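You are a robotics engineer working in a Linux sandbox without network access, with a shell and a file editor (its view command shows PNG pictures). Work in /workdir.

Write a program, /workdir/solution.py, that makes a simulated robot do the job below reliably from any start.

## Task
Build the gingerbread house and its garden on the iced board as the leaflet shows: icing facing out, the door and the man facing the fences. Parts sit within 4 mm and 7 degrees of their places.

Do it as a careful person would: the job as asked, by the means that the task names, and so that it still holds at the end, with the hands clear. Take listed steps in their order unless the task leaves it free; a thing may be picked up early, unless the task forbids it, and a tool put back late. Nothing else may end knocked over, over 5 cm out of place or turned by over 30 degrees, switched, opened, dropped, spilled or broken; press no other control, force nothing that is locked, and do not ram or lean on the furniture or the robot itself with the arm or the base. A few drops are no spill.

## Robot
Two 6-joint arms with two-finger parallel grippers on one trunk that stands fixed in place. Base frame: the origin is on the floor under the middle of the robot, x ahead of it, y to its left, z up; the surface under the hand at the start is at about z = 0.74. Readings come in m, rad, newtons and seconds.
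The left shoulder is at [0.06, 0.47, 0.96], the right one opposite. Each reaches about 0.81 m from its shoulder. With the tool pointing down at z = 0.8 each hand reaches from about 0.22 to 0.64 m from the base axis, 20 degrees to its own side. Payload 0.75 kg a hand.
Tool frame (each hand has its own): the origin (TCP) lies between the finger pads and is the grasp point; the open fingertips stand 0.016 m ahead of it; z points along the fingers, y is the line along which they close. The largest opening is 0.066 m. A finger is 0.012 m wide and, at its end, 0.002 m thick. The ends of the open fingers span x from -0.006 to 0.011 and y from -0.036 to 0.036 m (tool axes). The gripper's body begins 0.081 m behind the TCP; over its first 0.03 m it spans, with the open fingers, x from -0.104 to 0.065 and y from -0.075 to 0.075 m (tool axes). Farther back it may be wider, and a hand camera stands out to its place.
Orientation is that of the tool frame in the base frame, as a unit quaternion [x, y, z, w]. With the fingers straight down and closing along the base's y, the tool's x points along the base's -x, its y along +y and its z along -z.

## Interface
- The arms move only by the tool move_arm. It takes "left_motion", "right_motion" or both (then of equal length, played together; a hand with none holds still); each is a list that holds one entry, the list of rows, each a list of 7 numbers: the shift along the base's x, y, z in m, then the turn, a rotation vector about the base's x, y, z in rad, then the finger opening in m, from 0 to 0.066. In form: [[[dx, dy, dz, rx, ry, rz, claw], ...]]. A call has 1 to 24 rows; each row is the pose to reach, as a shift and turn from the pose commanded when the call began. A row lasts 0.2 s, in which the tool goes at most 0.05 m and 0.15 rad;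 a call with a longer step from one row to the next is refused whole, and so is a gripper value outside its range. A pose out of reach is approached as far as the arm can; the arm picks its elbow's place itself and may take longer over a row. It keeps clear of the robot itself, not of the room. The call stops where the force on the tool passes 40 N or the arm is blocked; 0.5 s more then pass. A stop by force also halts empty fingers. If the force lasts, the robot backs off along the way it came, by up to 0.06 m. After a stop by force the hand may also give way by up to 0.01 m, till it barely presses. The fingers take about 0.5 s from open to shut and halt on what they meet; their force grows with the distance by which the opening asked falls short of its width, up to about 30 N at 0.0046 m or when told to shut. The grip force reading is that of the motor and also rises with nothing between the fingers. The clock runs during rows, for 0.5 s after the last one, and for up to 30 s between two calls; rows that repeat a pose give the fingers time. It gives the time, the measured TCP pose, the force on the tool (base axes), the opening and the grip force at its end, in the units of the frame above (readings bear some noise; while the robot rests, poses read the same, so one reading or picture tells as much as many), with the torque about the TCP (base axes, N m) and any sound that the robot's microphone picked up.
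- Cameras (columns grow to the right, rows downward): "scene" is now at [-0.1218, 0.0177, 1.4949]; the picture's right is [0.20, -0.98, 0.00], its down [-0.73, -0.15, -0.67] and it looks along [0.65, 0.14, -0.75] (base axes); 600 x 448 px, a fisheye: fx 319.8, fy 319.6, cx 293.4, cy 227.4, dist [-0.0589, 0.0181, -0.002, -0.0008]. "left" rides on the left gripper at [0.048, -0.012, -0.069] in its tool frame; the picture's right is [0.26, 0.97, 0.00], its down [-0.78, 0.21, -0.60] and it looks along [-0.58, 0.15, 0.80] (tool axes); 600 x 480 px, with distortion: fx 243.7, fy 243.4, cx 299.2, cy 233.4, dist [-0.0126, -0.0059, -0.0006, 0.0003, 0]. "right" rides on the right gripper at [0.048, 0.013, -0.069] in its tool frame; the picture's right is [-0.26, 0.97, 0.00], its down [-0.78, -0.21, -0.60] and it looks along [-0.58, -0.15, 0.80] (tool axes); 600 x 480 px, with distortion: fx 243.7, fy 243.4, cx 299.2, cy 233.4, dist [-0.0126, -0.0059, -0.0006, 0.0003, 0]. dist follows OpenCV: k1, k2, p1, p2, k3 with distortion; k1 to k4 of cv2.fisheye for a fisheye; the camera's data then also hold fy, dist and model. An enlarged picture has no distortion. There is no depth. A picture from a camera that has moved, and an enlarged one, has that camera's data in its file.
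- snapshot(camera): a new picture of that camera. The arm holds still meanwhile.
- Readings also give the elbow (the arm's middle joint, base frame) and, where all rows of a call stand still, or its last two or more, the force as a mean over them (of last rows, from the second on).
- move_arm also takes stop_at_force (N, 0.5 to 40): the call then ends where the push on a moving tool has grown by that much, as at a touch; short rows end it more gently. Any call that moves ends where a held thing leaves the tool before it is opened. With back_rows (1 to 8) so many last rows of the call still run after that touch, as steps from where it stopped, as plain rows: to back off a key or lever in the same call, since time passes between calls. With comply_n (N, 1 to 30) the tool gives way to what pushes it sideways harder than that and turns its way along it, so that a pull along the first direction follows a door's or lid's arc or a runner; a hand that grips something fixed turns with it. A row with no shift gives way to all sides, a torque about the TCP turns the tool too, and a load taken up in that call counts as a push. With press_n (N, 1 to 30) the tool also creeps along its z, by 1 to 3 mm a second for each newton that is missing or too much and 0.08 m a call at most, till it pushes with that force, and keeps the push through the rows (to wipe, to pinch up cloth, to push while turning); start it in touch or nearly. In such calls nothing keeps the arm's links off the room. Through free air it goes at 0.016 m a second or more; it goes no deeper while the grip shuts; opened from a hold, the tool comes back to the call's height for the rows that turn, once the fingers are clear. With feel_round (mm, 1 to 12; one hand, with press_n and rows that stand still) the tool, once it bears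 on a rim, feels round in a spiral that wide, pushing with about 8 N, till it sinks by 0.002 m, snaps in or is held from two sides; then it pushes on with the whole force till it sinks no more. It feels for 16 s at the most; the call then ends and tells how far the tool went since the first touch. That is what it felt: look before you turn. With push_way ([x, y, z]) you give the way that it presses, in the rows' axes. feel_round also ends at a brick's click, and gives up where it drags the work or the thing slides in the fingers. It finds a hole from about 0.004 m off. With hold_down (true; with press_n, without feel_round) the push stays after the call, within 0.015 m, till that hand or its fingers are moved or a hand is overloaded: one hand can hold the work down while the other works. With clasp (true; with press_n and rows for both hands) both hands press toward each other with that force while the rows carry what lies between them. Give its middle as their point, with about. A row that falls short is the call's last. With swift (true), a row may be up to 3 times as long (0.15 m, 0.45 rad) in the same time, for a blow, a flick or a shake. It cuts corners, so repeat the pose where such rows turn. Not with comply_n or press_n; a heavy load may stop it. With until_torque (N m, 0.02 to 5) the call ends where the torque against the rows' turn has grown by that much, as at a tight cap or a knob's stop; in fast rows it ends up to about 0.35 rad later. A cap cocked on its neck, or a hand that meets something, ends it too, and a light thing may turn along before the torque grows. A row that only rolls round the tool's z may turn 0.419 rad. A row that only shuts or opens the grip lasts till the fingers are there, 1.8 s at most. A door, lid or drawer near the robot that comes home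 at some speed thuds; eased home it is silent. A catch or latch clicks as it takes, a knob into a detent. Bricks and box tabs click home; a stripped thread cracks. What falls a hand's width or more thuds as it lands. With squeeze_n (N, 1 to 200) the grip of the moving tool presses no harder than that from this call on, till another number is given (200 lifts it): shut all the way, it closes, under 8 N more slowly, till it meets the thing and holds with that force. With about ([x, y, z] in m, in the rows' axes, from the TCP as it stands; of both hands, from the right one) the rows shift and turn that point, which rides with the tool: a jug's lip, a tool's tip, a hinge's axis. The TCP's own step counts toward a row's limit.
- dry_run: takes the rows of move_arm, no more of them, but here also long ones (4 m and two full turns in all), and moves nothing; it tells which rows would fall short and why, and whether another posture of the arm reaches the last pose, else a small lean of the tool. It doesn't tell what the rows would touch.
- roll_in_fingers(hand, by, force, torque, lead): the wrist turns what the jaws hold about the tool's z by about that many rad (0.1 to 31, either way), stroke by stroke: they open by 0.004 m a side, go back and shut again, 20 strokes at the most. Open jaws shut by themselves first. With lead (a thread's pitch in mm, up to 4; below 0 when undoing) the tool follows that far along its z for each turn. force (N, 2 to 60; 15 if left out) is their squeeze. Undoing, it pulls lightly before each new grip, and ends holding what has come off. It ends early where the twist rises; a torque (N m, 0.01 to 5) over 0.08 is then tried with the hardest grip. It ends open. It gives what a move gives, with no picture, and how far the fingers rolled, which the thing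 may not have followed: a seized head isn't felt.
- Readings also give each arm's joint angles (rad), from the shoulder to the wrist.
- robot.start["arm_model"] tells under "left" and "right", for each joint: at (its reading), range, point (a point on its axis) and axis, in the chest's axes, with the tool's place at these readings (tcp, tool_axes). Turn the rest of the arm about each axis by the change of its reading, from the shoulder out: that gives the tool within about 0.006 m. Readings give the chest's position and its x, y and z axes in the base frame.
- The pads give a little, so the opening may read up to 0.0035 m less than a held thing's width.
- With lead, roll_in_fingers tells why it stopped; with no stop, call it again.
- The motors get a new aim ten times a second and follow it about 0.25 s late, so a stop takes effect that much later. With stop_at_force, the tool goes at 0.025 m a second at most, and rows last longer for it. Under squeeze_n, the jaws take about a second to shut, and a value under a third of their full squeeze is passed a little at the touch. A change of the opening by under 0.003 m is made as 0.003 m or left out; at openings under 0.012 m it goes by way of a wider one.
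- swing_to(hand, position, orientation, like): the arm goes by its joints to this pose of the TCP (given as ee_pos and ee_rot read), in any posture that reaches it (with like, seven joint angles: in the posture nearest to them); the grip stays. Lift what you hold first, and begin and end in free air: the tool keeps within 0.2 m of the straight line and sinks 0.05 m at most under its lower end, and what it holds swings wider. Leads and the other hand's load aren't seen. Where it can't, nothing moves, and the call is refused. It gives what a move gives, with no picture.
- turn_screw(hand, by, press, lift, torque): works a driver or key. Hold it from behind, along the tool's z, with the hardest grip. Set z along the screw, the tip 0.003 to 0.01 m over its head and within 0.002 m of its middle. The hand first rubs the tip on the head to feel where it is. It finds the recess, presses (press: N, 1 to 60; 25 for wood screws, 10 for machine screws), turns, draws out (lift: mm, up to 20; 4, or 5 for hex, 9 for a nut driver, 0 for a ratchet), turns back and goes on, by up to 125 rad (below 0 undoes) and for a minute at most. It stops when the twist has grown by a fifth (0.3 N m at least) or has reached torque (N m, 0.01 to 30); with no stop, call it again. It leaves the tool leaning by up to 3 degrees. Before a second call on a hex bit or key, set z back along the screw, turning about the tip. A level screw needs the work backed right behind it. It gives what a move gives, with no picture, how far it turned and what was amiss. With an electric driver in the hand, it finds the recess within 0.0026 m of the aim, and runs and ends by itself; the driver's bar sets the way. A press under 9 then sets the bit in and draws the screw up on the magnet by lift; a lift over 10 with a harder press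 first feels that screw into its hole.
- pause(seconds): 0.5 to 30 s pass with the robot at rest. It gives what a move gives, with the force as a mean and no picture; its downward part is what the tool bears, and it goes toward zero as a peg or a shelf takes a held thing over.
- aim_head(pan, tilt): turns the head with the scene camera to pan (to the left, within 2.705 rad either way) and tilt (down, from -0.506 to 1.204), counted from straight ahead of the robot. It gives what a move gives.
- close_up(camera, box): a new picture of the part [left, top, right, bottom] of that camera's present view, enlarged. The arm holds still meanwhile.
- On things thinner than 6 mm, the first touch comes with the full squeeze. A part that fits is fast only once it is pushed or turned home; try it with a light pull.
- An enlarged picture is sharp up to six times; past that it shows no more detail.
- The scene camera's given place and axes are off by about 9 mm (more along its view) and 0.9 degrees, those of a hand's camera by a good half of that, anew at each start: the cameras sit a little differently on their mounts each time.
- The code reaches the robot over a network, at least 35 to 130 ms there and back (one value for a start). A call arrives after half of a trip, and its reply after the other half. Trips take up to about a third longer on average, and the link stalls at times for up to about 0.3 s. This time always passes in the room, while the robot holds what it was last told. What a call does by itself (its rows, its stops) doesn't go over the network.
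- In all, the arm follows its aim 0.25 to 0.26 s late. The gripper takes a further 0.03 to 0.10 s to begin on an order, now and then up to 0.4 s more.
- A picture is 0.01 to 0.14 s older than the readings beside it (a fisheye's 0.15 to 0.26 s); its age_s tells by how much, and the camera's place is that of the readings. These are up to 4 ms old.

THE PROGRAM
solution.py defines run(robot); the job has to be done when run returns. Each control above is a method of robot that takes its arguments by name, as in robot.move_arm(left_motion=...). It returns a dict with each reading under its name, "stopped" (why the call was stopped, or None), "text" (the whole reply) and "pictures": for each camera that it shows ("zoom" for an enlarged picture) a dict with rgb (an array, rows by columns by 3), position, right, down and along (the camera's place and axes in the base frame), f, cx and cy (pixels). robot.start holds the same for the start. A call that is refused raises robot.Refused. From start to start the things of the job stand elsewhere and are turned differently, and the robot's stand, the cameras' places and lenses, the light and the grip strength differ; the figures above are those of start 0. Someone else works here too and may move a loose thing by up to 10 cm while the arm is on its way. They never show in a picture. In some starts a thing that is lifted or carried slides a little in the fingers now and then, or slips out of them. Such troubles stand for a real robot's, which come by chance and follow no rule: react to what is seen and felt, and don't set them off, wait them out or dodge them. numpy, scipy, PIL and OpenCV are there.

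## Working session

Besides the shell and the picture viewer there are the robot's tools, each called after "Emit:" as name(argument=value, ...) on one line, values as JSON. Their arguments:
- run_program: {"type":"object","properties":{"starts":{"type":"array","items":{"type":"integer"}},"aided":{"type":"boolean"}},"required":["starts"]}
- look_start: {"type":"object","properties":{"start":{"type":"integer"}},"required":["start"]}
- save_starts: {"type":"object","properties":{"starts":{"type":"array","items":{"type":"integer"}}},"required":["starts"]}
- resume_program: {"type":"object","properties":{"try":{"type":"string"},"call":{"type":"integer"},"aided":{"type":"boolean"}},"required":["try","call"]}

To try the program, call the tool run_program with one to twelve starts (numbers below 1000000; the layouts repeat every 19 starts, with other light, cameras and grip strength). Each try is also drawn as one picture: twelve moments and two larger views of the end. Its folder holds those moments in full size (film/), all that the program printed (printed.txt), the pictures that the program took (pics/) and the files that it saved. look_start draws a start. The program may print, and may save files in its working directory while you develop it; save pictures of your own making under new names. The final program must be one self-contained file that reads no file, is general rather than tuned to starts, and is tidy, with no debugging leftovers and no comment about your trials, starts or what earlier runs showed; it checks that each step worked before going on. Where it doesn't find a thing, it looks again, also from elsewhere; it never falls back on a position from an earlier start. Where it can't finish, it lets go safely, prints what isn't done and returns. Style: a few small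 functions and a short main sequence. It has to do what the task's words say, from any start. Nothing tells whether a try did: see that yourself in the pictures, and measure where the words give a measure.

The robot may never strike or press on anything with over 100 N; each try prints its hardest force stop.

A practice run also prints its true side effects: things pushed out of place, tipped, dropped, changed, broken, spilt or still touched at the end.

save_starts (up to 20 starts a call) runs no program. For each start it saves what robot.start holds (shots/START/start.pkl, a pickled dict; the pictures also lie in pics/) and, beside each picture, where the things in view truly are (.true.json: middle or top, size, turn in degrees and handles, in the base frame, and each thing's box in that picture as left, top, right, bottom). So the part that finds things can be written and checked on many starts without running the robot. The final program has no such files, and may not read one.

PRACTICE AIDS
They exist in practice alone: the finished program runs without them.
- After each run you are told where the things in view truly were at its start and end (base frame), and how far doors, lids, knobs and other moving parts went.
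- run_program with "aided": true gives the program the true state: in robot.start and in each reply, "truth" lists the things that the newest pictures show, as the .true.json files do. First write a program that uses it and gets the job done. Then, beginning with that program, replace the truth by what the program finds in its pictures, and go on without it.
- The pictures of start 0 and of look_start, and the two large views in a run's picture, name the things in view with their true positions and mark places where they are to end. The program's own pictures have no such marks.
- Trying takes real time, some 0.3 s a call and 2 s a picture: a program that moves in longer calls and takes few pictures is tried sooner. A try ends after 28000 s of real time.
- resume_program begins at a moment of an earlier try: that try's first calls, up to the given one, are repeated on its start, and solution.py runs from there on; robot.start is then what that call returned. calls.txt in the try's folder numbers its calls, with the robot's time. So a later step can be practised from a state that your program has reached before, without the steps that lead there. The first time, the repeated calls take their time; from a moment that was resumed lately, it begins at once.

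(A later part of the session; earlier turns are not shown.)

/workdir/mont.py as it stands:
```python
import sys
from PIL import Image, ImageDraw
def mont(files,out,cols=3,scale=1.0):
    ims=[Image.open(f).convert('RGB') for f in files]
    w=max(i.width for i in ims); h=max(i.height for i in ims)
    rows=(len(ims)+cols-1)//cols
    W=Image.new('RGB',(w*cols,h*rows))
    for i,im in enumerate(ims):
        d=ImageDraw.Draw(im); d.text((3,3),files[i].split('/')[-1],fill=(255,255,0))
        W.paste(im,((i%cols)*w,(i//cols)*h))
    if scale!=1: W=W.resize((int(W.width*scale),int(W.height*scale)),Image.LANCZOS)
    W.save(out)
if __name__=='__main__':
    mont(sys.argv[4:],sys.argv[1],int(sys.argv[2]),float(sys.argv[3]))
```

```bash
cd /workdir && ls runs/004_start19/pics; python3 mont.py pics/m.png 4 0.75 runs/004_start*/pics/007_zoom.png
```

```text
000_left.json
000_left.png
000_right.json
000_right.png
000_scene.json
000_scene.png
004_scene.json
004_scene.png
005_zoom.json
005_zoom.png
006_zoom.json
006_zoom.png
007_zoom.json
007_zoom.png
008_zoom.json
008_zoom.png
009_zoom.json
009_zoom.png
010_zoom.json
010_zoom.png
011_zoom.json
011_zoom.png
```

View /workdir/pics/m.png

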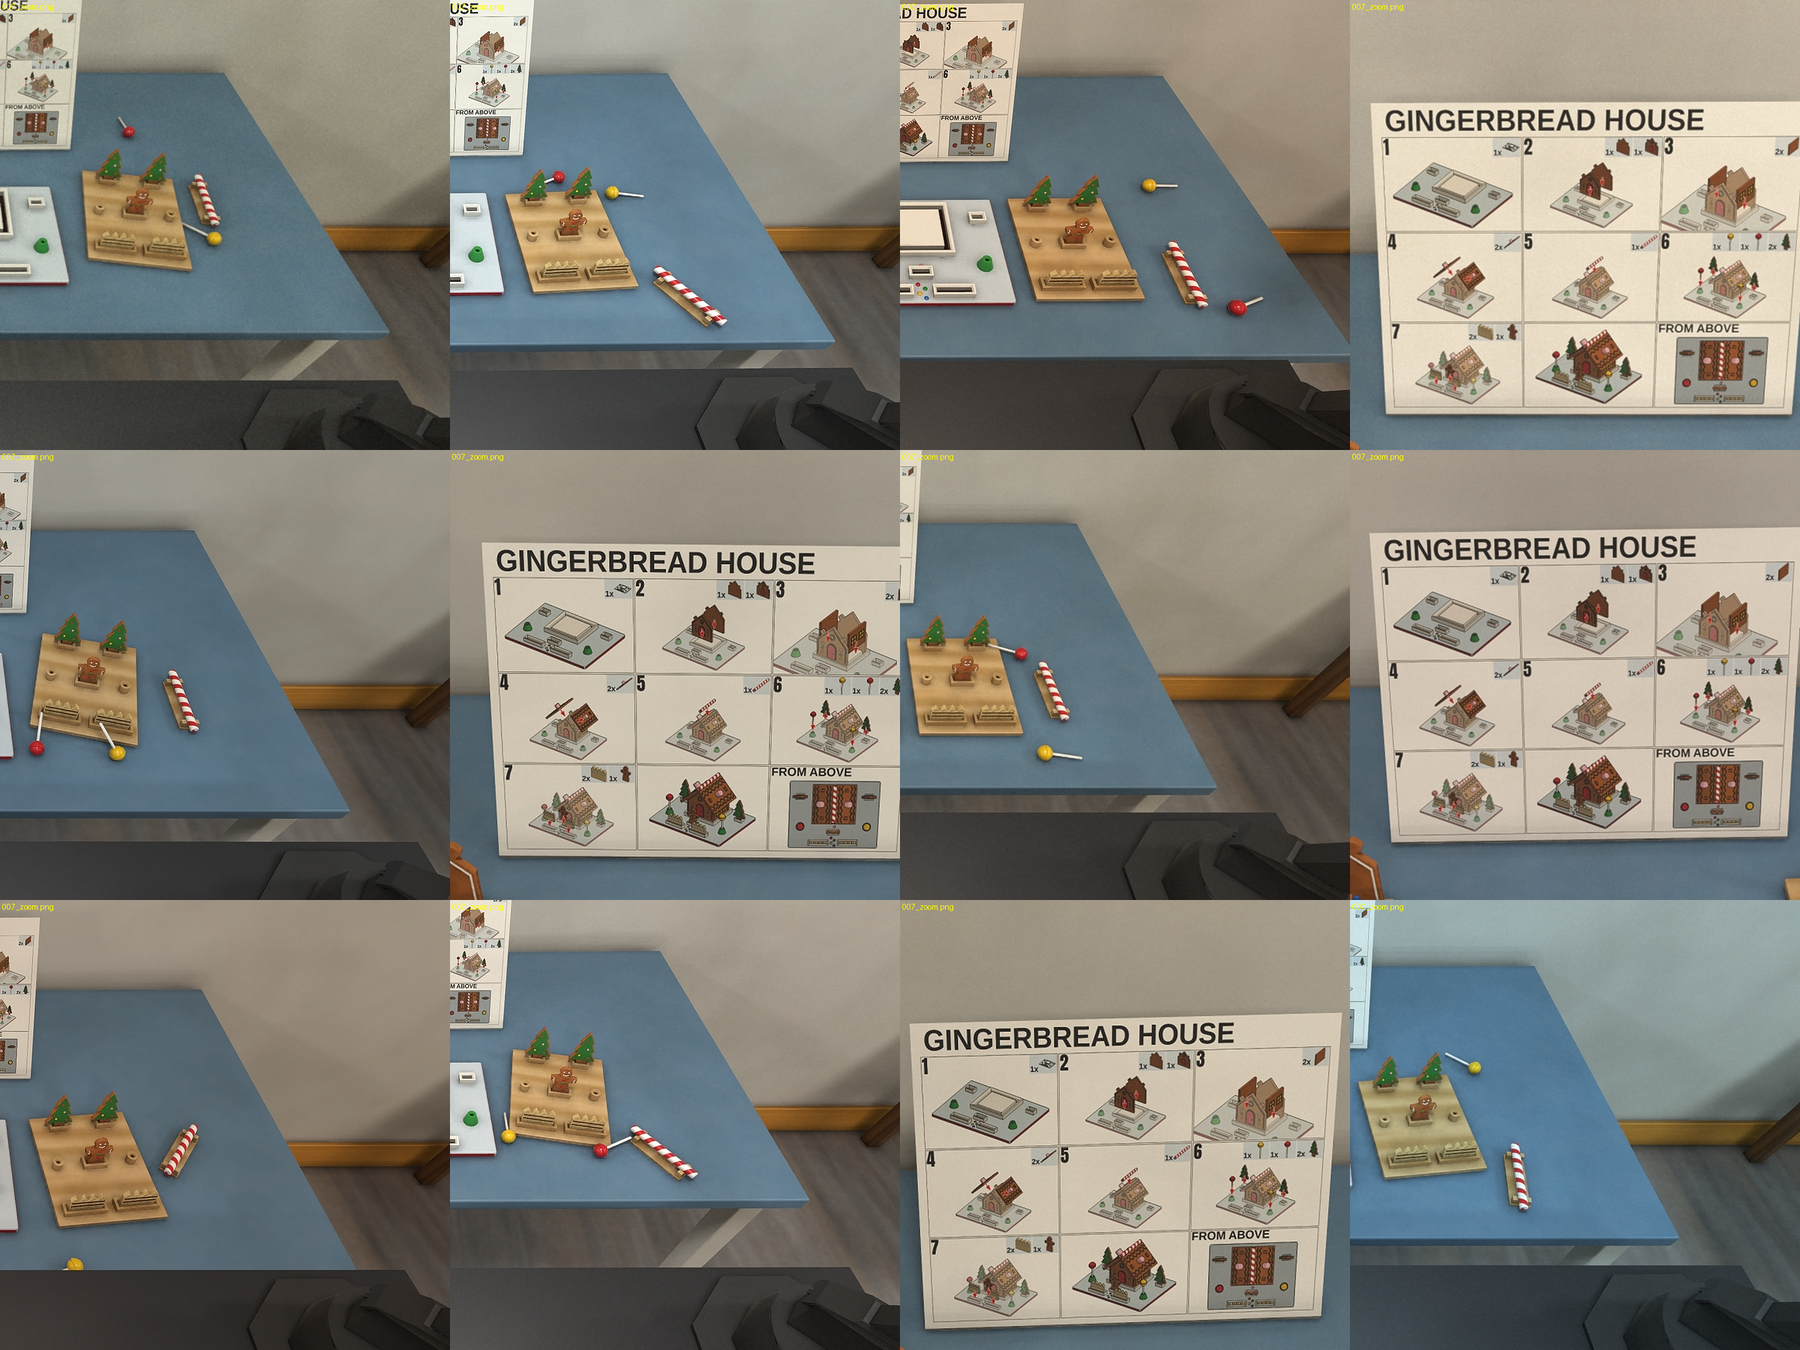

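```bash
mkdir -p /workdir/dev && cd /workdir/dev && cat > base0.py <<'E'
import pickle, time
import numpy as np
import cv2
from scipy.spatial.transform import Rotation

def rot(v): return cv2.Rodrigues(np.asarray(v,float))[0]
def rotvec(R): return Rotation.from_matrix(R).as_rotvec()
def unit(v): v=np.asarray(v,float); return v/np.linalg.norm(v)
def pose(p=(0,0,0),R=np.eye(3)):
    T=np.eye(4); T[:3,:3]=R; T[:3,3]=p; return T
def inv(T): return pose(-T[:3,:3].T@T[:3,3],T[:3,:3].T)
def frame(z,y):
    z=unit(z); y=unit(np.array(y,float)-z*np.dot(y,z)); return np.column_stack([np.cross(y,z),y,z])
def Rz(a): return rot([0,0,a])
def Ry(a): return rot([0,a,0])
def Rx(a): return rot([a,0,0])
UP,FORE,HAND=0.30594,0.3,0.1997
def fk(side,q):
    s=1 if side=='left' else -1
    R=Rz(-s*q[0])@Ry(q[1])
    e=np.array([0.06,0.47*s,0.96])+R@[0.06,0,0.3]
    R=R@Ry(q[2]); w=e+R@[0,0,FORE]
    R=R@Rz(-s*q[3])@Ry(q[4])@Rz(-s*q[5])@Rz(0)
    return pose(w+R[:,2]*HAND,R)
def ik(side,T):
    s=1 if side=='left' else -1
    w=T[:3,3]-T[:3,2]*HAND-[0.06,0.47*s,0.96]
    a=np.arctan2(w[1],w[0]); d=np.linalg.norm(w)
    c=(d*d-UP*UP-FORE*FORE)/(2*UP*FORE)
    if abs(c)>1: return None
    b=np.arccos(c); off=np.arctan2(0.06,0.3)
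    up=np.arctan2(np.hypot(w[0],w[1]),w[2])-np.arctan2(FORE*np.sin(b),UP+FORE*np.cos(b))
    q1,q2=up-off,b+off
    M=(Rz(a)@Ry(q1+q2)).T@T[:3,:3]
    return np.array([-s*a,q1,q2,-s*np.arctan2(M[1,2],M[0,2]),np.arccos(np.clip(M[2,2],-1,1)),-s*np.arctan2(M[2,1],-M[2,0])])

class Bot:
    def __init__(s,robot):
        s.r=robot; s.o=robot.start; s.log=[]; s.claw={'left':0.066,'right':0.066}; s.t0=time.time()
    def T(s,side): return pose(s.o[side+'_ee_pos'],Rotation.from_quat(s.o[side+'_ee_rot']).as_matrix())
    def q(s,side): return np.delete(np.array(s.o[side+'_joint angles']),2)
    def call(s,side,Ts,**kw):
        A=s.T(side)
        for i in range(0,len(Ts),24):
            rows=[[*(T[:3,3]-A[:3,3]),*rotvec(T[:3,:3]@A[:3,:3].T),s.claw[side]] for T in Ts[i:i+24]]
            s.o=s.r.move_arm(**{side+'_motion':[[[float(x) for x in r] for r in rows]]},**kw)
            A=Ts[i:i+24][-1]
            if s.o['stopped']: print('STOP',s.o['stopped']); break
    def line(s,side,T,step=0.04,**kw):
        A=s.T(side); r=rotvec(T[:3,:3]@A[:3,:3].T); d=T[:3,3]-A[:3,3]
        n=int(max(np.linalg.norm(d)/step,np.linalg.norm(r)/0.13))+1
        s.call(side,[pose(A[:3,3]+d*k/n,rot(r*k/n)@A[:3,:3]) for k in range(1,n+1)],**kw)
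    def joints(s,side,T):
        q1=ik(side,T); assert q1 is not None,T
        q0=ik(side,s.T(side))
        if q0 is None: q0=s.q(side)
        Ts=[fk(side,q0+(q1-q0)*k/200) for k in range(201)]
        out=[];A=Ts[0]
        for a,b in zip(Ts,Ts[1:]):
            if np.linalg.norm(b[:3,3]-A[:3,3])>0.045 or np.linalg.norm(rotvec(b[:3,:3]@A[:3,:3].T))>0.135: out.append(a);A=a
        s.call(side,out+[Ts[-1]])
    def grip(s,side,w,**kw):
        s.claw[side]=w; s.call(side,[s.T(side)]*2,**kw)
    def keep(s,tag,o,cam):
        p=o['pictures'].get('zoom') or o['pictures'][cam]
        d={k:v for k,v in s.o.items() if k not in('pictures','text','arm_model','truth')}
        s.log.append(dict(tag=tag,cam=cam,pic=p,read=d,truth=o.get('truth')))
    def zoom(s,cam,box,tag=''):
        o=s.r.close_up(camera=cam,box=[int(x) for x in box]); s.keep(tag,o,cam); return o['pictures']['zoom']
    def snap(s,cam,tag=''):
        o=s.r.snapshot(camera=cam); s.keep(tag,o,cam); return o['pictures'][cam]
    def save(s): pickle.dump(s.log,open('log.pkl','wb'))
CAM={'left':(np.array([0.048,-0.012,-0.069]),np.array([0.26,0.97,0]),np.array([-0.58,0.15,0.80])),'right':(np.array([0.048,0.013,-0.069]),np.array([-0.26,0.97,0]),np.array([-0.58,-0.15,0.80]))}
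def cam_T(side):
    p,r,a=CAM[side]; a=unit(a); r=unit(r-a*(a@r)); return pose(p,np.column_stack([r,np.cross(a,r),a]))
def project(p,P):
    d=np.atleast_2d(P)-p['position']; c=np.column_stack([d@p['right'],d@p['down'],d@p['along']])
    K=np.array([[p['f'],0,p['cx']],[0,p.get('fy',p['f']),p['cy']],[0,0,1]])
    if p.get('model')=='fisheye': return cv2.fisheye.projectPoints(c.reshape(-1,1,3),np.zeros(3),np.zeros(3),K,np.array(p['dist']))[0].reshape(-1,2)
    return cv2.projectPoints(c.reshape(-1,1,3),np.zeros(3),np.zeros(3),K,np.array(p.get('dist',np.zeros(5))))[0].reshape(-1,2)
def view_pose(side,target,az,el,dist,up=0.42):
    """tool pose whose camera sees target from azimuth az (direction of view), el below horizontal"""
    v=np.array([np.cos(az)*np.cos(el),np.sin(az)*np.cos(el),-np.sin(el)])
    y=np.array([-np.sin(az),np.cos(az),0])
    z=rot(y*(0.63-up))@v
    R=frame(z,y)
    return pose(np.array(target)-v*dist-R@CAM[side][0],R)
def handpic(b,side):
    T=b.T(side)@cam_T(side); p=dict(b.r.start['pictures'][side]); p.update(position=T[:3,3],right=T[:3,0],down=T[:3,1],along=T[:3,2]); return p
def zoom_at(b,side,P,h,tag):
    u,v=project(handpic(b,side),P)[0]; u=np.clip(u,h,600-h); v=np.clip(v,h,480-h)
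    return b.zoom(side,[u-h,v-h,u+h,v+h],tag)
E
python3 - <<'E'
import sys; sys.path.insert(0,'/workdir/dev')
from base0 import *
np.set_printoptions(precision=4,suppress=True)
for s in range(3):
    d=pickle.load(open(f'/workdir/shots/{s}/start.pkl','rb'))
    for side in('left','right'):
        q=np.delete(d['arm_model'][side]['at'],2)
        T=fk(side,q); print(side,T[:3,3]-d[side+'_ee_pos'],rotvec(T[:3,:3]@Rotation.from_quat(d[side+'_ee_rot']).as_matrix().T), ik(side,T)-q)
        Tt=pose(d[side+'_ee_pos'],np.array(d['arm_model'][side]['tool_axes']).T); p=d['pictures'][side]
        C=inv(Tt)@pose(p['position'],np.column_stack([p['right'],p['down'],p['along']])); print(C[:3].T.ravel(), p['f'],p['cx'],p['cy'])
for s in range(19):
    d=pickle.load(open(f'/workdir/shots/{s}/start.pkl','rb'))
    print([(p['f'],p['cx'],p['cy']) for p in d['pictures'].values()])
E
```

```text
left [ 0.0001 -0.0005 -0.    ] [-0.001   0.0002 -0.0011] [-0.  0. -0. -0.  0. -0.]
[ 0.2555  0.9668  0.0012 -0.7765  0.2058 -0.5957 -0.5761  0.1514  0.8033
  0.0485 -0.0131 -0.069 ] 243.7 299.2 233.4
right [0.0002 0.0003 0.0001] [-0.0003  0.0007  0.0008] [ 0.  0. -0.  0.  0. -0.]
[-0.2566  0.9665  0.0017 -0.7763 -0.205  -0.5962 -0.5759 -0.1544  0.8028
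  0.0482  0.013  -0.0691] 243.7 299.2 233.4
left [ 0.0001 -0.0004 -0.0002] [ 0.0006 -0.0004 -0.0007] [ 0.  0. -0.  0.  0.  0.]
[ 0.2558  0.9667  0.0009 -0.7755  0.2057 -0.5971 -0.5774  0.1519  0.8022
  0.0483 -0.0122 -0.0692] 243.7 299.2 233.4
right [ 0.0001  0.0004 -0.0001] [ 0.0013  0.0018 -0.0004] [ 0.  0. -0.  0.  0.  0.]
[-0.256   0.9668  0.0008 -0.7756 -0.2049 -0.597  -0.577  -0.1534  0.8023
  0.0478  0.0128 -0.0694] 243.7 299.2 233.4
left [-0.0001 -0.0003 -0.0003] [ 0.0004  0.0015 -0.0012] [ 0.  0. -0.  0.  0.  0.]
[ 0.2562  0.9667  0.0011 -0.776   0.2063 -0.596  -0.5763  0.1519  0.803
  0.0466 -0.0127 -0.0679] 243.7 299.2 233.4
right [0.0004 0.0003 0.0001] [-0.0008  0.0008 -0.0005] [-0.  0. -0. -0.  0.  0.]
[-0.2556  0.9668  0.0014 -0.7762 -0.2045 -0.5963 -0.5762 -0.1535  0.8028
  0.0479  0.0127 -0.0691] 243.7 299.2 233.4
[(319.8, 293.4, 227.4), (243.7, 299.2, 233.4), (243.7, 299.2, 233.4)]
[(319.8, 293.4, 227.4), (243.7, 299.2, 233.4), (243.7, 299.2, 233.4)]
[(319.8, 293.4, 227.4), (243.7, 299.2, 233.4), (243.7, 299.2, 233.4)]
[(319.8, 293.4, 227.4), (243.7, 299.2, 233.4), (243.7, 299.2, 233.4)]
[(319.8, 293.4, 227.4), (243.7, 299.2, 233.4), (243.7, 299.2, 233.4)]
[(319.8, 293.4, 227.4), (243.7, 299.2, 233.4), (243.7, 299.2, 233.4)]
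[(319.8, 293.4, 227.4), (243.7, 299.2, 233.4), (243.7, 299.2, 233.4)]
[(319.8, 293.4, 227.4), (243.7, 299.2, 233.4), (243.7, 299.2, 233.4)]
[(319.8, 293.4, 227.4), (243.7, 299.2, 233.4), (243.7, 299.2, 233.4)]
[(319.8, 293.4, 227.4), (243.7, 299.2, 233.4), (243.7, 299.2, 233.4)]
[(319.8, 293.4, 227.4), (243.7, 299.2, 233.4), (243.7, 299.2, 233.4)]
[(319.8, 293.4, 227.4), (243.7, 299.2, 233.4), (243.7, 299.2, 233.4)]
[(319.8, 293.4, 227.4), (243.7, 299.2, 233.4), (243.7, 299.2, 233.4)]
[(319.8, 293.4, 227.4), (243.7, 299.2, 233.4), (243.7, 299.2, 233.4)]
[(319.8, 293.4, 227.4), (243.7, 299.2, 233.4), (243.7, 299.2, 233.4)]
[(319.8, 293.4, 227.4), (243.7, 299.2, 233.4), (243.7, 299.2, 233.4)]
[(319.8, 293.4, 227.4), (243.7, 299.2, 233.4), (243.7, 299.2, 233.4)]
[(319.8, 293.4, 227.4), (243.7, 299.2, 233.4), (243.7, 299.2, 233.4)]
[(319.8, 293.4, 227.4), (243.7, 299.2, 233.4), (243.7, 299.2, 233.4)]
```

```bash
cd /workdir/dev && grep -A17 "START 18" ../lay.txt | cut -c1-100; cat > e1.py <<'E'

def run(robot):
    b=Bot(robot)
    D=frame([0,0,-1],[0,1,0])
    park={'left':pose([0.22,0.62,1.08],D),'right':pose([0.22,-0.62,1.08],D)}
    for s in park: b.line(s,park[s])
    b.o=robot.aim_head(pan=0.0,tilt=0.9)
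    sp=b.snap('scene','scene')
    th={}
    for t in b.log[-1]['truth']: th.setdefault(t['name'],[]).append(np.array(t['centre']))
    def sz(P,h,tag):
        u,v=project(sp,P)[0]; b.zoom('scene',[u-h,v-h,u+h,v+h],tag)
    B=th['iced board'][0]; W=(th['gingerbread door gable'][0]+max(th['gingerbread side wall'],key=lambda p:p[0]))/2; M=th['gingerbread man'][0]
    sz(B,62,'s_board'); sz(W,55,'s_walls'); sz(M,55,'s_trim')
    for r in th['gingerbread roof']: sz(r,50,'s_roof')
    sz(th['candy stick'][0],50,'s_candy')
    def view(side,P,az,el,dist,hs,tag):
        T=view_pose(side,P,np.radians(az),np.radians(el),dist)
        if ik(side,T) is None or T[2,3]<0.84: print('skip',tag,T[:3,3]); return
        b.joints(side,T)
        for h in hs: zoom_at(b,side,P,h,tag)
        print(tag,T[:3,3].round(3),np.round(b.T(side)[:3,3]-T[:3,3],4),round(time.time()-b.t0),b.o['time'])
    view('left',B,0,88,0.30,[240,150],'board')
    view('left',B+[0.05,0,0],0,88,0.20,[110],'board')
    view('left',B+[-0.06,0,0],0,88,0.20,[130],'board')
    view('left',B+[0.02,0.11,0],0,88,0.20,[110],'board')
    view('left',B,-60,50,0.30,[150],'board')
    view('left',B,-90,40,0.28,[150],'board')
    view('left',W,0,88,0.30,[240,140],'walls')
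    view('left',W+[0.02,0,0.01],-10,40,0.27,[110],'walls')
    view('left',W,-90,50,0.28,[140],'walls')
    for r in th['gingerbread roof']:
        view('left',r,0,88,0.22,[110],'roof')
        view('left',r,-20,45,0.24,[110],'roof')
    b.joints('left',pose([0.35,0.15,1.05],frame([0,-1,0],[1,0,0])))
    sz([0.35,0.22,1.05],90,'s_hand')
    b.joints('left',pose([0.35,0.15,1.05],frame([0,-1,0],[0,0,1])))
    sz([0.35,0.22,1.05],90,'s_hand')
    b.joints('left',park['left'])
    view('right',B,0,88,0.30,[240],'board')
    view('right',B,60,50,0.30,[150],'board')
    view('right',B+[-0.03,-0.06,0],30,45,0.24,[110],'board')
    view('right',M,0,88,0.28,[150],'trim')
    view('right',M,0,40,0.25,[150,70],'trim')
    view('right',M,90,50,0.28,[140],'trim')
    C=th['candy stick'][0]
    view('right',C,0,88,0.2,[110],'candy')
    view('right',C,80,50,0.22,[110],'candy')
    view('right',th['red lollipop'][0],0,88,0.2,[70],'lolly')
    b.joints('right',park['right'])
    b.save()
E
cat base0.py e1.py > ../solution.py
```

```text
START 18 [0.461, 0.834] [0.3636, 0.2053, 0.9998] [0.28, -0.0693, 1.0635] [-0.1286  0.0389  1.4957] 3
   biscuit tree               [0.484, -0.204, 0.793] [0.05, 0.008, 0.084] -88.0 0 [0.751, 0.835] {}
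   biscuit tree               [0.487, -0.288, 0.793] [0.05, 0.008, 0.084] -88.0 0 [0.751, 0.835] {}
   candy stick                [0.552, -0.375, 0.758] [0.013, 0.013, 0.126] -82.0 90 [0.752, 0.765] {
   gingerbread door gable     [0.455, 0.287, 0.812] [0.11, 0.01, 0.121] -89.0 0 [0.751, 0.872] {}
   gingerbread man            [0.4, -0.248, 0.786] [0.046, 0.008, 0.069] -88.0 0 [0.751, 0.82] {}
   gingerbread roof           [0.307, 0.509, 0.754] [0.095, 0.132, 0.028] 115.0 0 [0.74, 0.768] {}
   gingerbread roof           [0.555, 0.554, 0.754] [0.095, 0.132, 0.028] 172.0 0 [0.74, 0.768] {}
   gingerbread side wall      [0.316, 0.284, 0.783] [0.082, 0.008, 0.063] -89.0 0 [0.751, 0.814] {}
   gingerbread side wall      [0.386, 0.286, 0.783] [0.082, 0.008, 0.063] -89.0 0 [0.751, 0.814] {}
   gingerbread window gable   [0.526, 0.289, 0.812] [0.11, 0.008, 0.121] -89.0 0 [0.751, 0.872] {}
   iced board                 [0.392, 0.028, 0.756] [0.3, 0.224, 0.032] -90.0 0 [0.74, 0.771] {}
   red lollipop               [0.285, -0.368, 0.748] [0.024, 0.024, 0.075] 127.0 81 [0.73, 0.767] {}
   wafer fence                [0.314, -0.209, 0.772] [0.056, 0.008, 0.042] -88.0 0 [0.751, 0.793] {}
   wafer fence                [0.317, -0.293, 0.772] [0.056, 0.008, 0.042] -88.0 0 [0.751, 0.793] {}
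   wall stand                 [0.421, 0.287, 0.751] [0.132, 0.25, 0.023] -89.0 0 [0.74, 0.762] {}
   yellow lollipop            [0.62, -0.427, 0.748] [0.024, 0.024, 0.075] 81.0 81 [0.726, 0.771] {}
```

Emit:
run_program(starts=[18], aided=true)

```text
start 18: the program ran to its end; ended at 86 s after 58 calls; force stops 0; side effects: none; picture: runs/005_start18/film.png
truly, at the start (base frame, m): iced board middle [0.392, 0.028, 0.756], turned -90.0 degrees; gingerbread door gable middle [0.455, 0.287, 0.812], turned -89.0 degrees; gingerbread window gable middle [0.526, 0.289, 0.812], turned -89.0 degrees; gingerbread side wall middle [0.316, 0.284, 0.783], turned -89.0 degrees; gingerbread side wall middle [0.386, 0.286, 0.783], turned -89.0 degrees; gingerbread roof middle [0.307, 0.509, 0.754], turned 115.0 degrees; gingerbread roof middle [0.555, 0.554, 0.754], turned 172.0 degrees; biscuit tree middle [0.484, -0.204, 0.793], turned -88.0 degrees; biscuit tree middle [0.487, -0.288, 0.793], turned -88.0 degrees; gingerbread man middle [0.4, -0.248, 0.786], turned -88.0 degrees; wafer fence middle [0.314, -0.209, 0.772], turned -88.0 degrees; wafer fence middle [0.317, -0.293, 0.772], turned -88.0 degrees; red lollipop middle [0.285, -0.368, 0.748], turned 127.0 degrees; yellow lollipop middle [0.62, -0.427, 0.748], turned 81.0 degrees; candy stick middle [0.552, -0.375, 0.758], turned -82.0 degrees; wall stand middle [0.421, 0.287, 0.751], turned -89.0 degrees
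truly, at the end (base frame, m): iced board middle [0.392, 0.028, 0.756], turned -90.0 degrees; gingerbread door gable middle [0.455, 0.287, 0.812], turned -89.0 degrees; gingerbread window gable middle [0.526, 0.289, 0.812], turned -89.0 degrees; gingerbread side wall middle [0.316, 0.284, 0.783], turned -89.0 degrees; gingerbread side wall middle [0.386, 0.286, 0.783], turned -89.0 degrees; gingerbread roof middle [0.307, 0.509, 0.754], turned 115.0 degrees; gingerbread roof middle [0.555, 0.554, 0.754], turned 172.0 degrees; biscuit tree middle [0.484, -0.204, 0.793], turned -88.0 degrees; biscuit tree middle [0.487, -0.288, 0.793], turned -88.0 degrees; gingerbread man middle [0.4, -0.248, 0.786], turned -88.0 degrees; wafer fence middle [0.314, -0.209, 0.772], turned -88.0 degrees; wafer fence middle [0.317, -0.293, 0.772], turned -88.0 degrees; red lollipop middle [0.285, -0.368, 0.748], turned 127.0 degrees; yellow lollipop middle [0.62, -0.427, 0.748], turned 81.0 degrees; candy stick middle [0.552, -0.375, 0.758], turned -82.0 degrees
skip board [0.41677644 0.04       0.97951063]
skip board [0.47026639 0.04       0.87957155]
board [0.36 0.04 0.88] [-0.0024  0.0074 -0.003 ] 38 12.8
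board [0.44 0.15 0.88] [-0.0002  0.0023 -0.0129] 43 14.2
board [0.343 0.136 0.947] [ 0.0035 -0.0051  0.0086] 51 16.9
board [0.404 0.162 0.911] [-0.0037 -0.0004  0.0055] 56 18.6
walls [0.445 0.298 1.021] [ 0.0016 -0.0019 -0.    ] 65 22.1
walls [0.318 0.32  0.956] [0.0013 0.0038 0.0017] 72 24.6
walls [0.432 0.392 0.974] [-0.0031 -0.0029 -0.0018] 79 28.1
roof [0.335 0.521 0.898] [ 0.0004 -0.0011  0.0002] 86 31.4
roof [0.225 0.552 0.892] [ 0.0033 -0.0009  0.005 ] 94 34.0
roof [0.583 0.566 0.898] [-0.0027  0.001  -0.007 ] 100 36.7
roof [0.473 0.597 0.892] [ 0.0014 -0.0006 -0.0043] 106 39.0
skip board [0.41677644 0.015      0.97951063]
board [ 0.344 -0.081  0.947] [-0.0012 -0.0092 -0.0045] 161 62.6
board [ 0.289 -0.089  0.894] [0.0025 0.004  0.0052] 165 64.3
trim [ 0.425 -0.261  0.99 ] [-0.0019 -0.0005 -0.0031] 171 66.9
trim [ 0.289 -0.261  0.922] [0.0023 0.     0.0035] 180 69.3
trim [ 0.413 -0.353  0.962] [-0.0049  0.0019 -0.0029] 190 73.3
candy [ 0.58  -0.388  0.882] [ 0.0016 -0.0008 -0.0024] 200 76.9
candy [ 0.553 -0.443  0.888] [-0.0007  0.0012 -0.0102] 211 80.0
lolly [ 0.313 -0.381  0.872] [0.0006 0.0004 0.0112] 219 83.2
```

```bash
cd /workdir/dev && cat > show.py <<'E'
import sys,pickle,numpy as np,cv2
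def sheet(ims,out,cols=3,scale=1.0,labels=None):
    h=max(i.shape[0] for i in ims); w=max(i.shape[1] for i in ims); rows=(len(ims)+cols-1)//cols
    W=np.zeros((h*rows,w*cols,3),np.uint8)
    for k,im in enumerate(ims):
        im=np.ascontiguousarray(im[...,::-1])
        if labels: cv2.putText(im,str(labels[k]),(4,16),0,0.55,(0,255,255),1,cv2.LINE_AA)
        W[k//cols*h:k//cols*h+im.shape[0],k%cols*w:k%cols*w+im.shape[1]]=im
    if scale!=1: W=cv2.resize(W,None,fx=scale,fy=scale,interpolation=cv2.INTER_AREA if scale<1 else cv2.INTER_CUBIC)
    cv2.imwrite(out,W)
if __name__=='__main__':
    L=pickle.load(open(sys.argv[1],'rb')); idx=[int(x) for x in sys.argv[4:]]
    sheet([L[i]['pic']['rgb'] for i in idx],'/workdir/pics/m.png',int(sys.argv[2]),float(sys.argv[3]),[f"{i} {L[i]['tag']} {L[i]['cam']}" for i in idx])
E
python3 -c "
import pickle
L=pickle.load(open('/workdir/runs/005_start18/log.pkl','rb'))
for i,l in enumerate(L): print(i,l['tag'],l['cam'],l['pic']['rgb'].shape,l['pic']['f'],end=' | ')
"; python3 show.py ../runs/005_start18/log.pkl 3 1 7 8 9 10 11 12 13 14 15
```

```text
0 scene scene (448, 600, 3) 319.8 | 1 s_board scene (600, 600, 3) 1483.9 | 2 s_walls scene (600, 600, 3) 1495.5 | 3 s_trim scene (600, 600, 3) 1538.3 | 4 s_roof scene (600, 600, 3) 1218.7 | 5 s_roof scene (600, 600, 3) 1315.4 | 6 s_candy scene (600, 600, 3) 1565.2 | 7 board left (479, 600, 3) 436.4 | 8 board left (479, 600, 3) 518.2 | 9 board left (479, 600, 3) 379.1 | 10 board left (479, 600, 3) 379.1 | 11 walls left (479, 600, 3) 227.6 | 12 walls left (479, 600, 3) 406.2 | 13 walls left (479, 600, 3) 517.6 | 14 walls left (479, 600, 3) 406.6 | 15 roof left (479, 600, 3) 518.9 | 16 roof left (479, 600, 3) 517.2 | 17 roof left (479, 600, 3) 518.7 | 18 roof left (479, 600, 3) 519.1 | 19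 s_hand scene (600, 600, 3) 808.5 | 20 s_hand scene (600, 600, 3) 808.5 | 21 board right (479, 600, 3) 378.8 | 22 board right (479, 600, 3) 517.4 | 23 trim right (479, 600, 3) 379.1 | 24 trim right (479, 600, 3) 379.1 | 25 trim right (479, 600, 3) 820.5 | 26 trim right (479, 600, 3) 407.0 | 27 candy right (479, 600, 3) 518.5 | 28 candy right (479, 600, 3) 520.1 | 29 lolly right (479, 600, 3) 821.1 | 
```

View /workdir/pics/m.png

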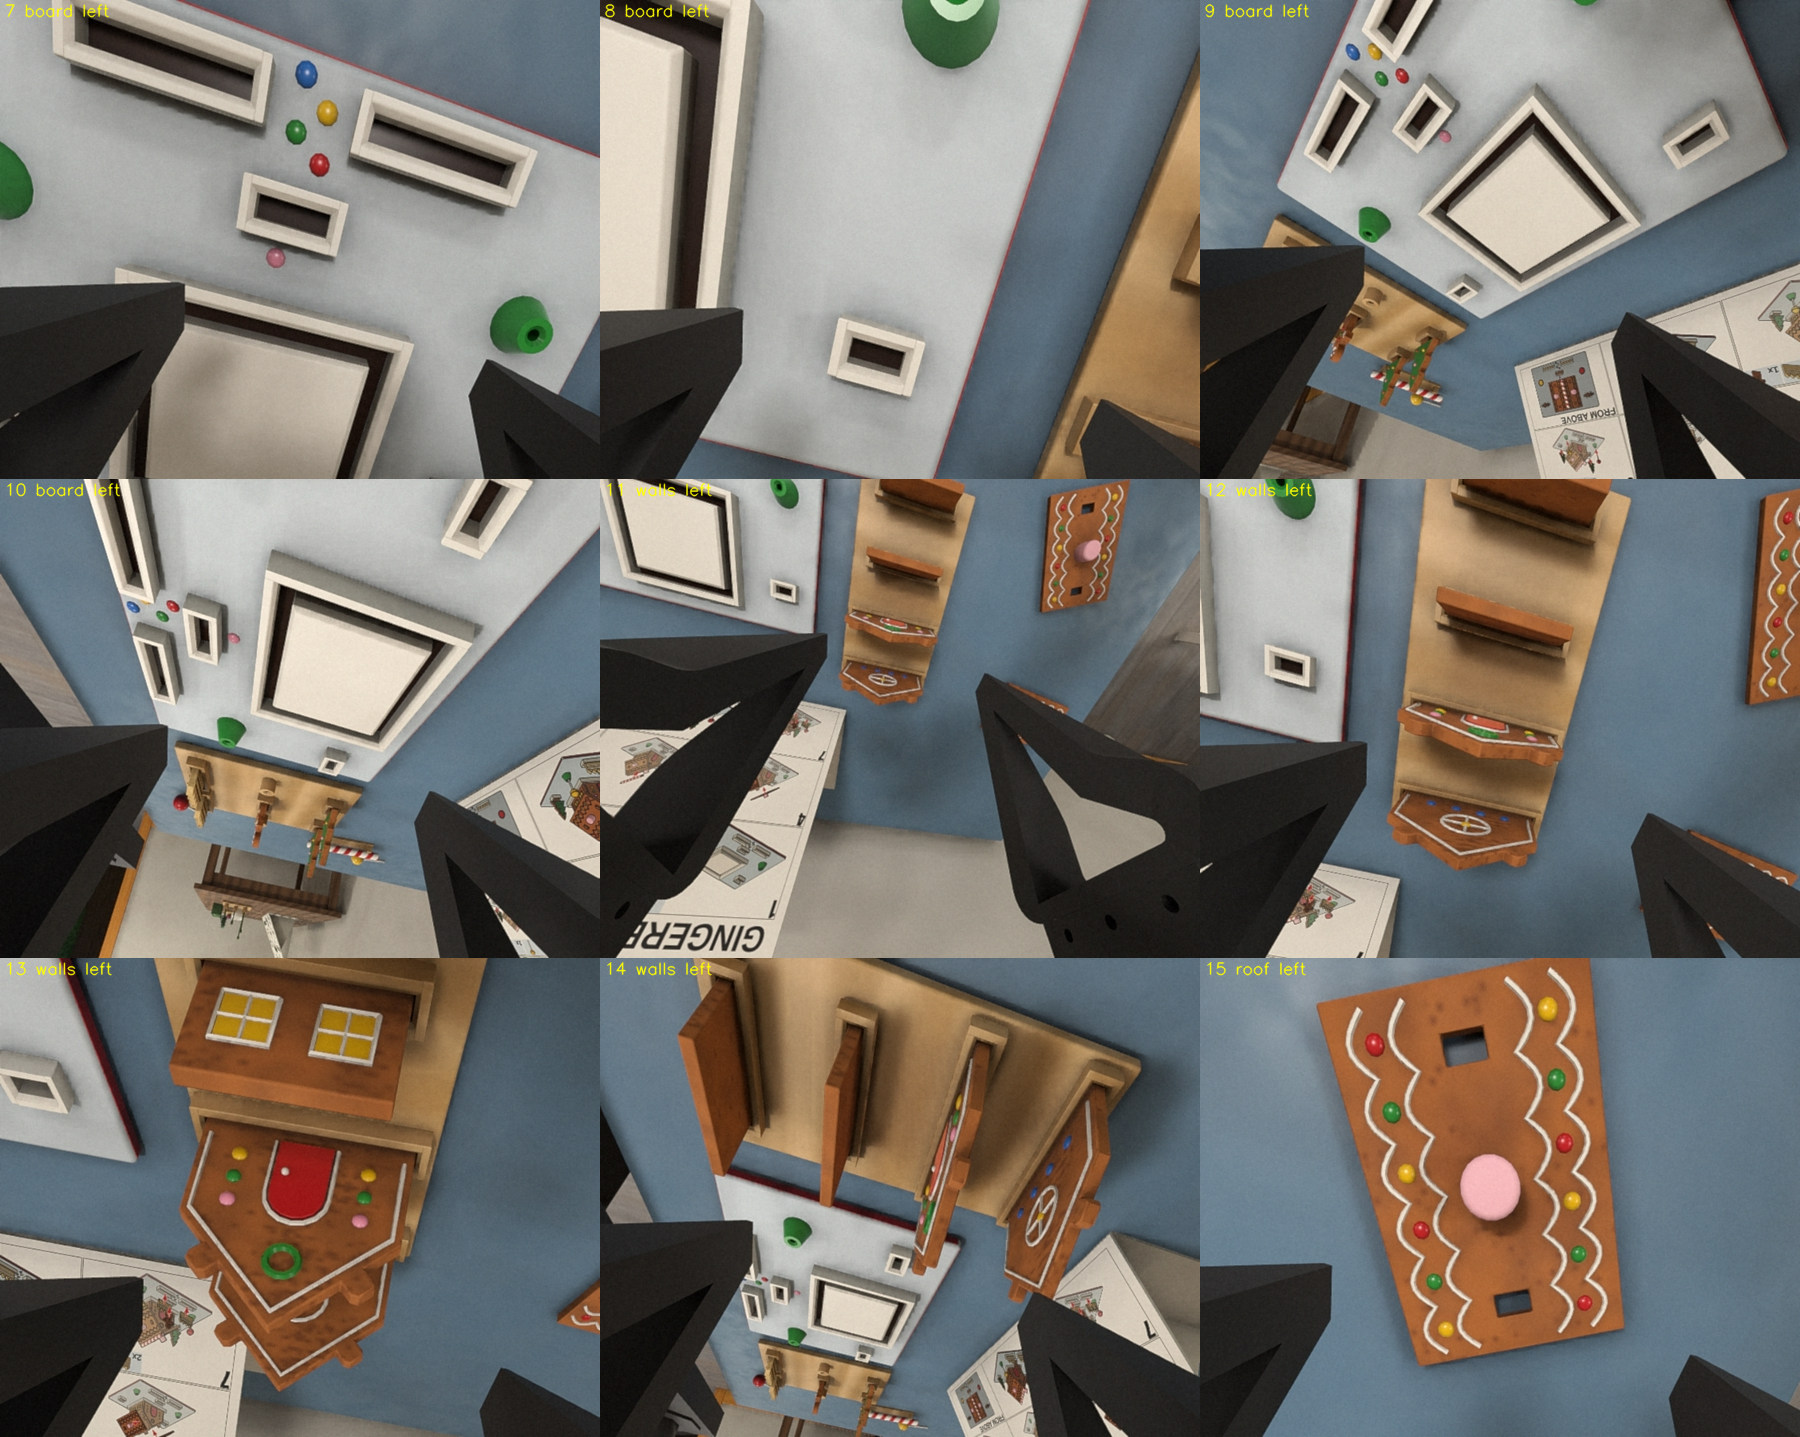

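```bash
cd /workdir/dev && python3 show.py ../runs/005_start18/log.pkl 3 1 19 20 16 22 23 25 27 28 29
```

```text
(no output)
```

View /workdir/pics/m.png

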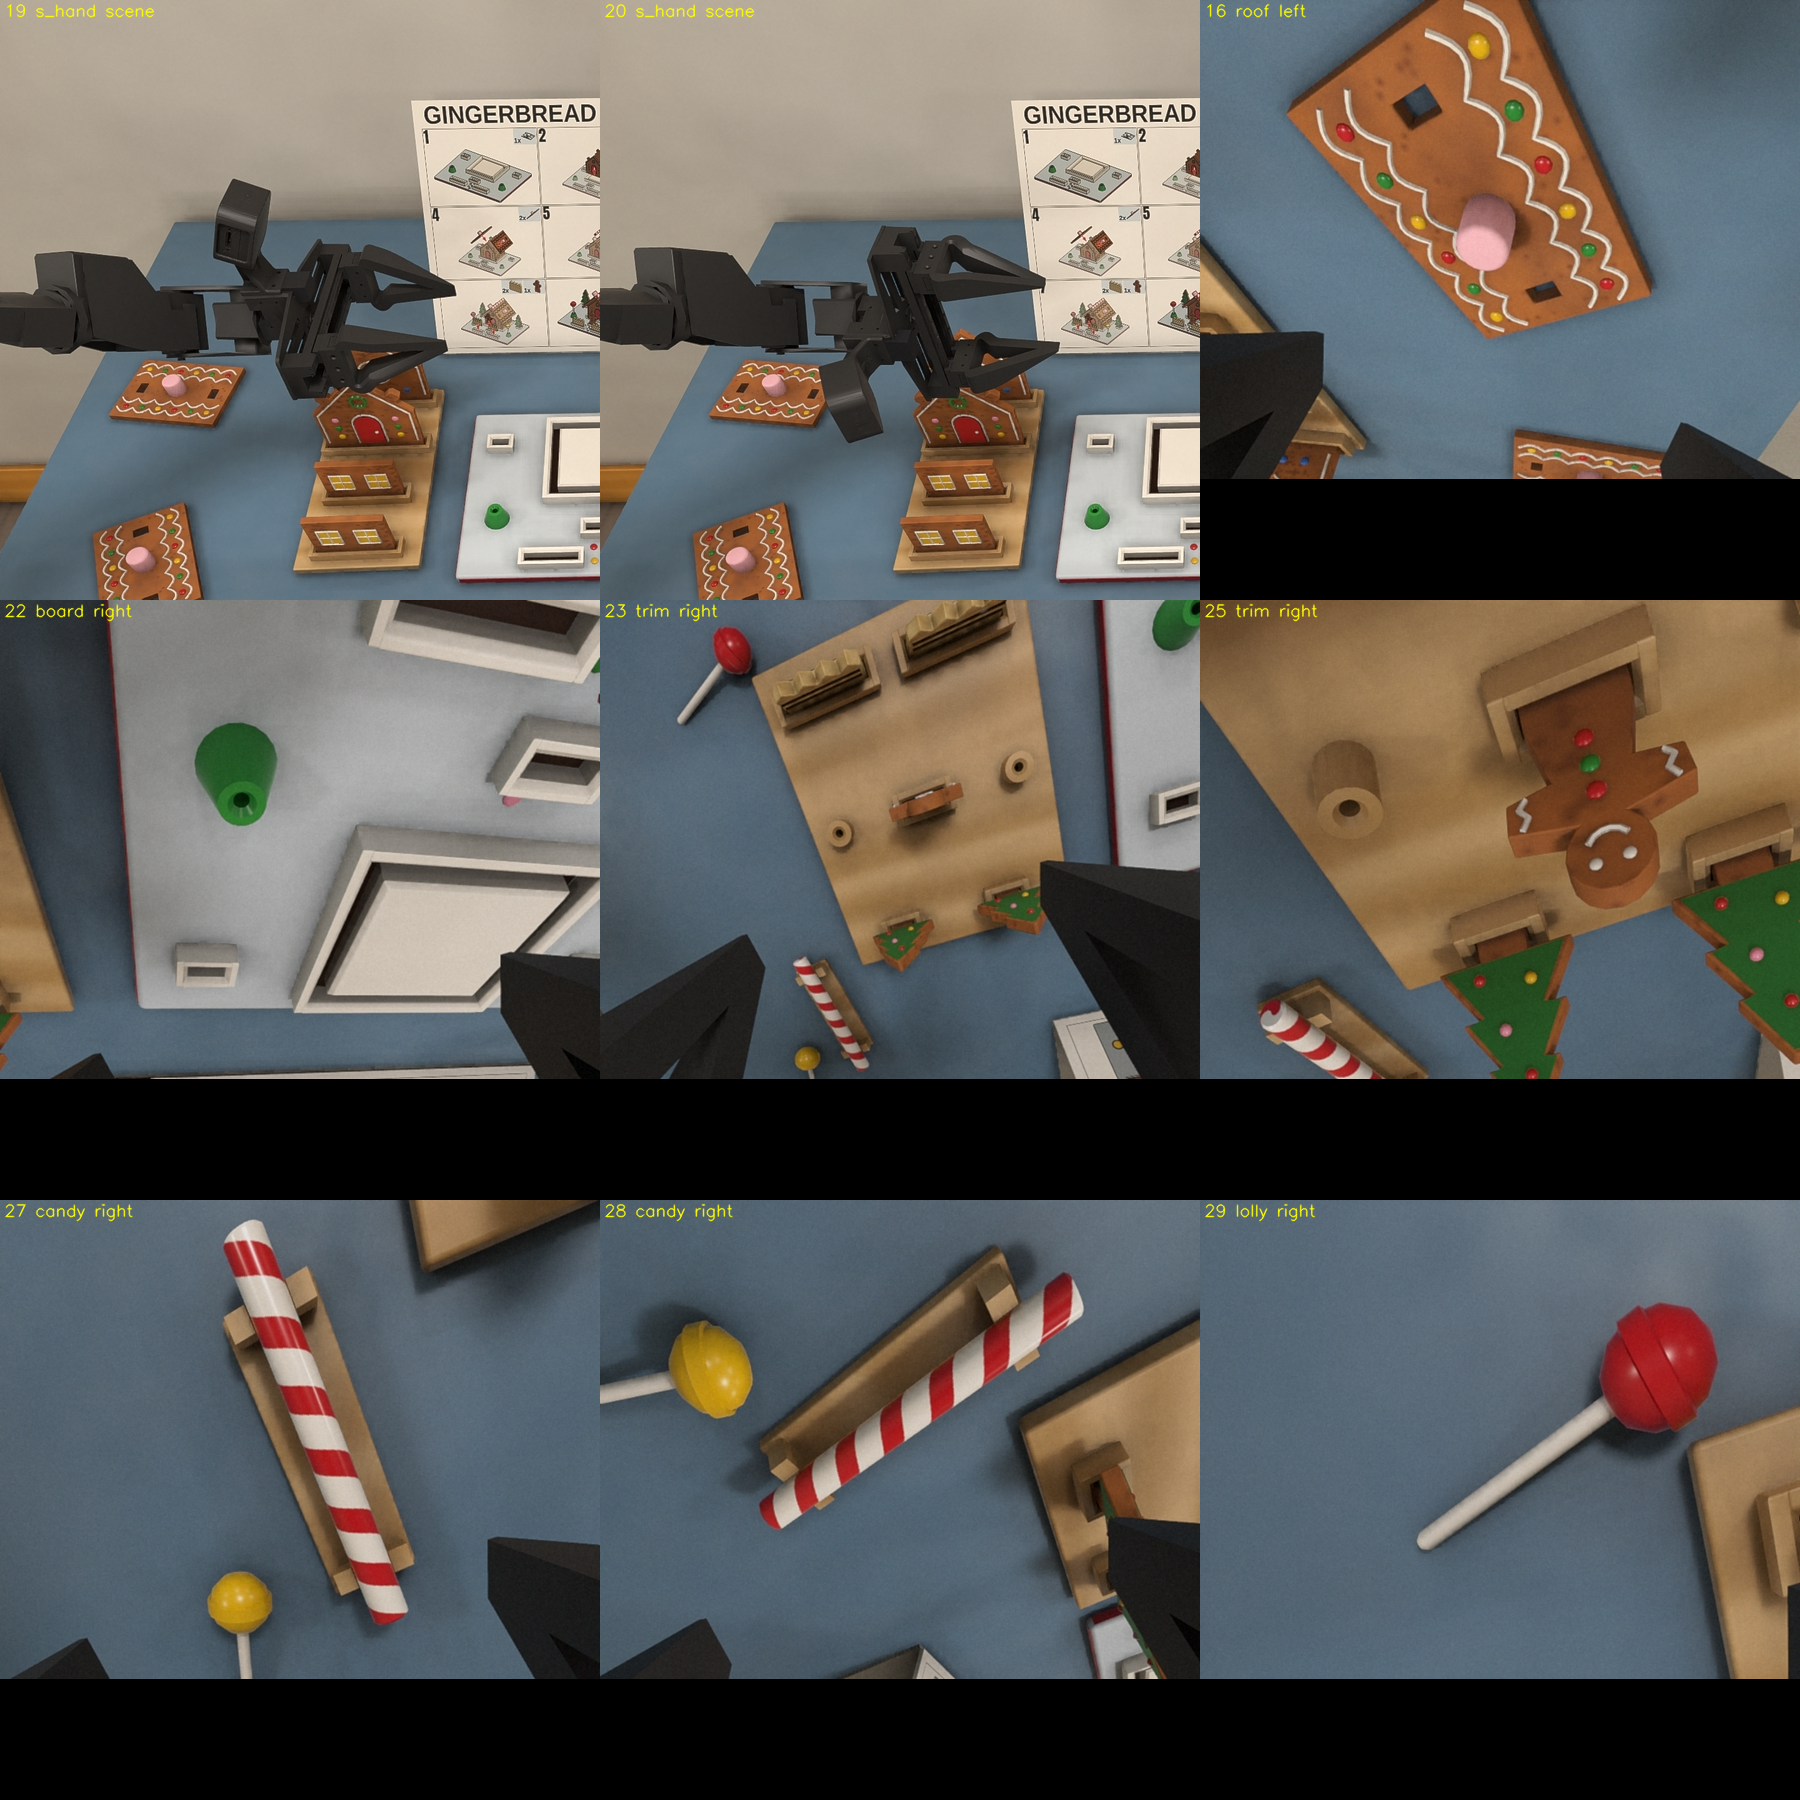

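```bash
cd /workdir/dev && cat > rect.py <<'E'
from base0 import *
def rectify(p,T,x0,x1,y0,y1,s=4,grid=10,C=None):
    """plane z=0 of T; picture right = +x, up = +y ; mm"""
    xs=x0+(np.arange(int((x1-x0)*s))+.5)/s; ys=y1-(np.arange(int((y1-y0)*s))+.5)/s
    X,Y=np.meshgrid(xs,ys); P=np.stack([X,Y,0*X],-1).reshape(-1,3)/1000@T[:3,:3].T+T[:3,3]
    if C is None: C=pose(p['position'],np.column_stack([p['right'],p['down'],p['along']]))
    c=(P-C[:3,3])@C[:3,:3]; uv=(c[:,:2]/c[:,2:]*p['f']+[p['cx'],p['cy']]).reshape(*X.shape,2).astype(np.float32)
    im=cv2.remap(p['rgb'],uv[...,0],uv[...,1],cv2.INTER_CUBIC); ov=im.copy()
    for x in range(int(np.ceil(x0/grid))*grid,x1,grid):
        cv2.line(ov,(int((x-x0)*s),0),(int((x-x0)*s),9999),(0,255,255),1)
    for y in range(int(np.ceil(y0/grid))*grid,y1,grid):
        cv2.line(ov,(0,int((y1-y)*s)),(9999,int((y1-y)*s)),(0,255,255),1)
    im=cv2.addWeighted(im,.75,ov,.25,0)
    for x in range(int(np.ceil(x0/grid))*grid,x1,grid): cv2.putText(im,str(x),(int((x-x0)*s)-10,im.shape[0]-4),0,.38,(255,255,0),1,cv2.LINE_AA)
    for y in range(int(np.ceil(y0/grid))*grid,y1,grid): cv2.putText(im,str(y),(1,int((y1-y)*s)+4),0,.38,(255,255,0),1,cv2.LINE_AA)
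    return im
E
python3 - <<'E'
import sys; sys.path.insert(0,'/workdir/dev')
from rect import *; from show import sheet
L=pickle.load(open('/workdir/runs/005_start18/log.pkl','rb'))
p=L[1]['pic']
im=rectify(p,pose([0.392,0.028,0.762],Rz(-np.pi/2)),-175,175,-140,140,4.5)
sheet([im],'/workdir/pics/m.png',1)
E
```

```text
(no output)
```

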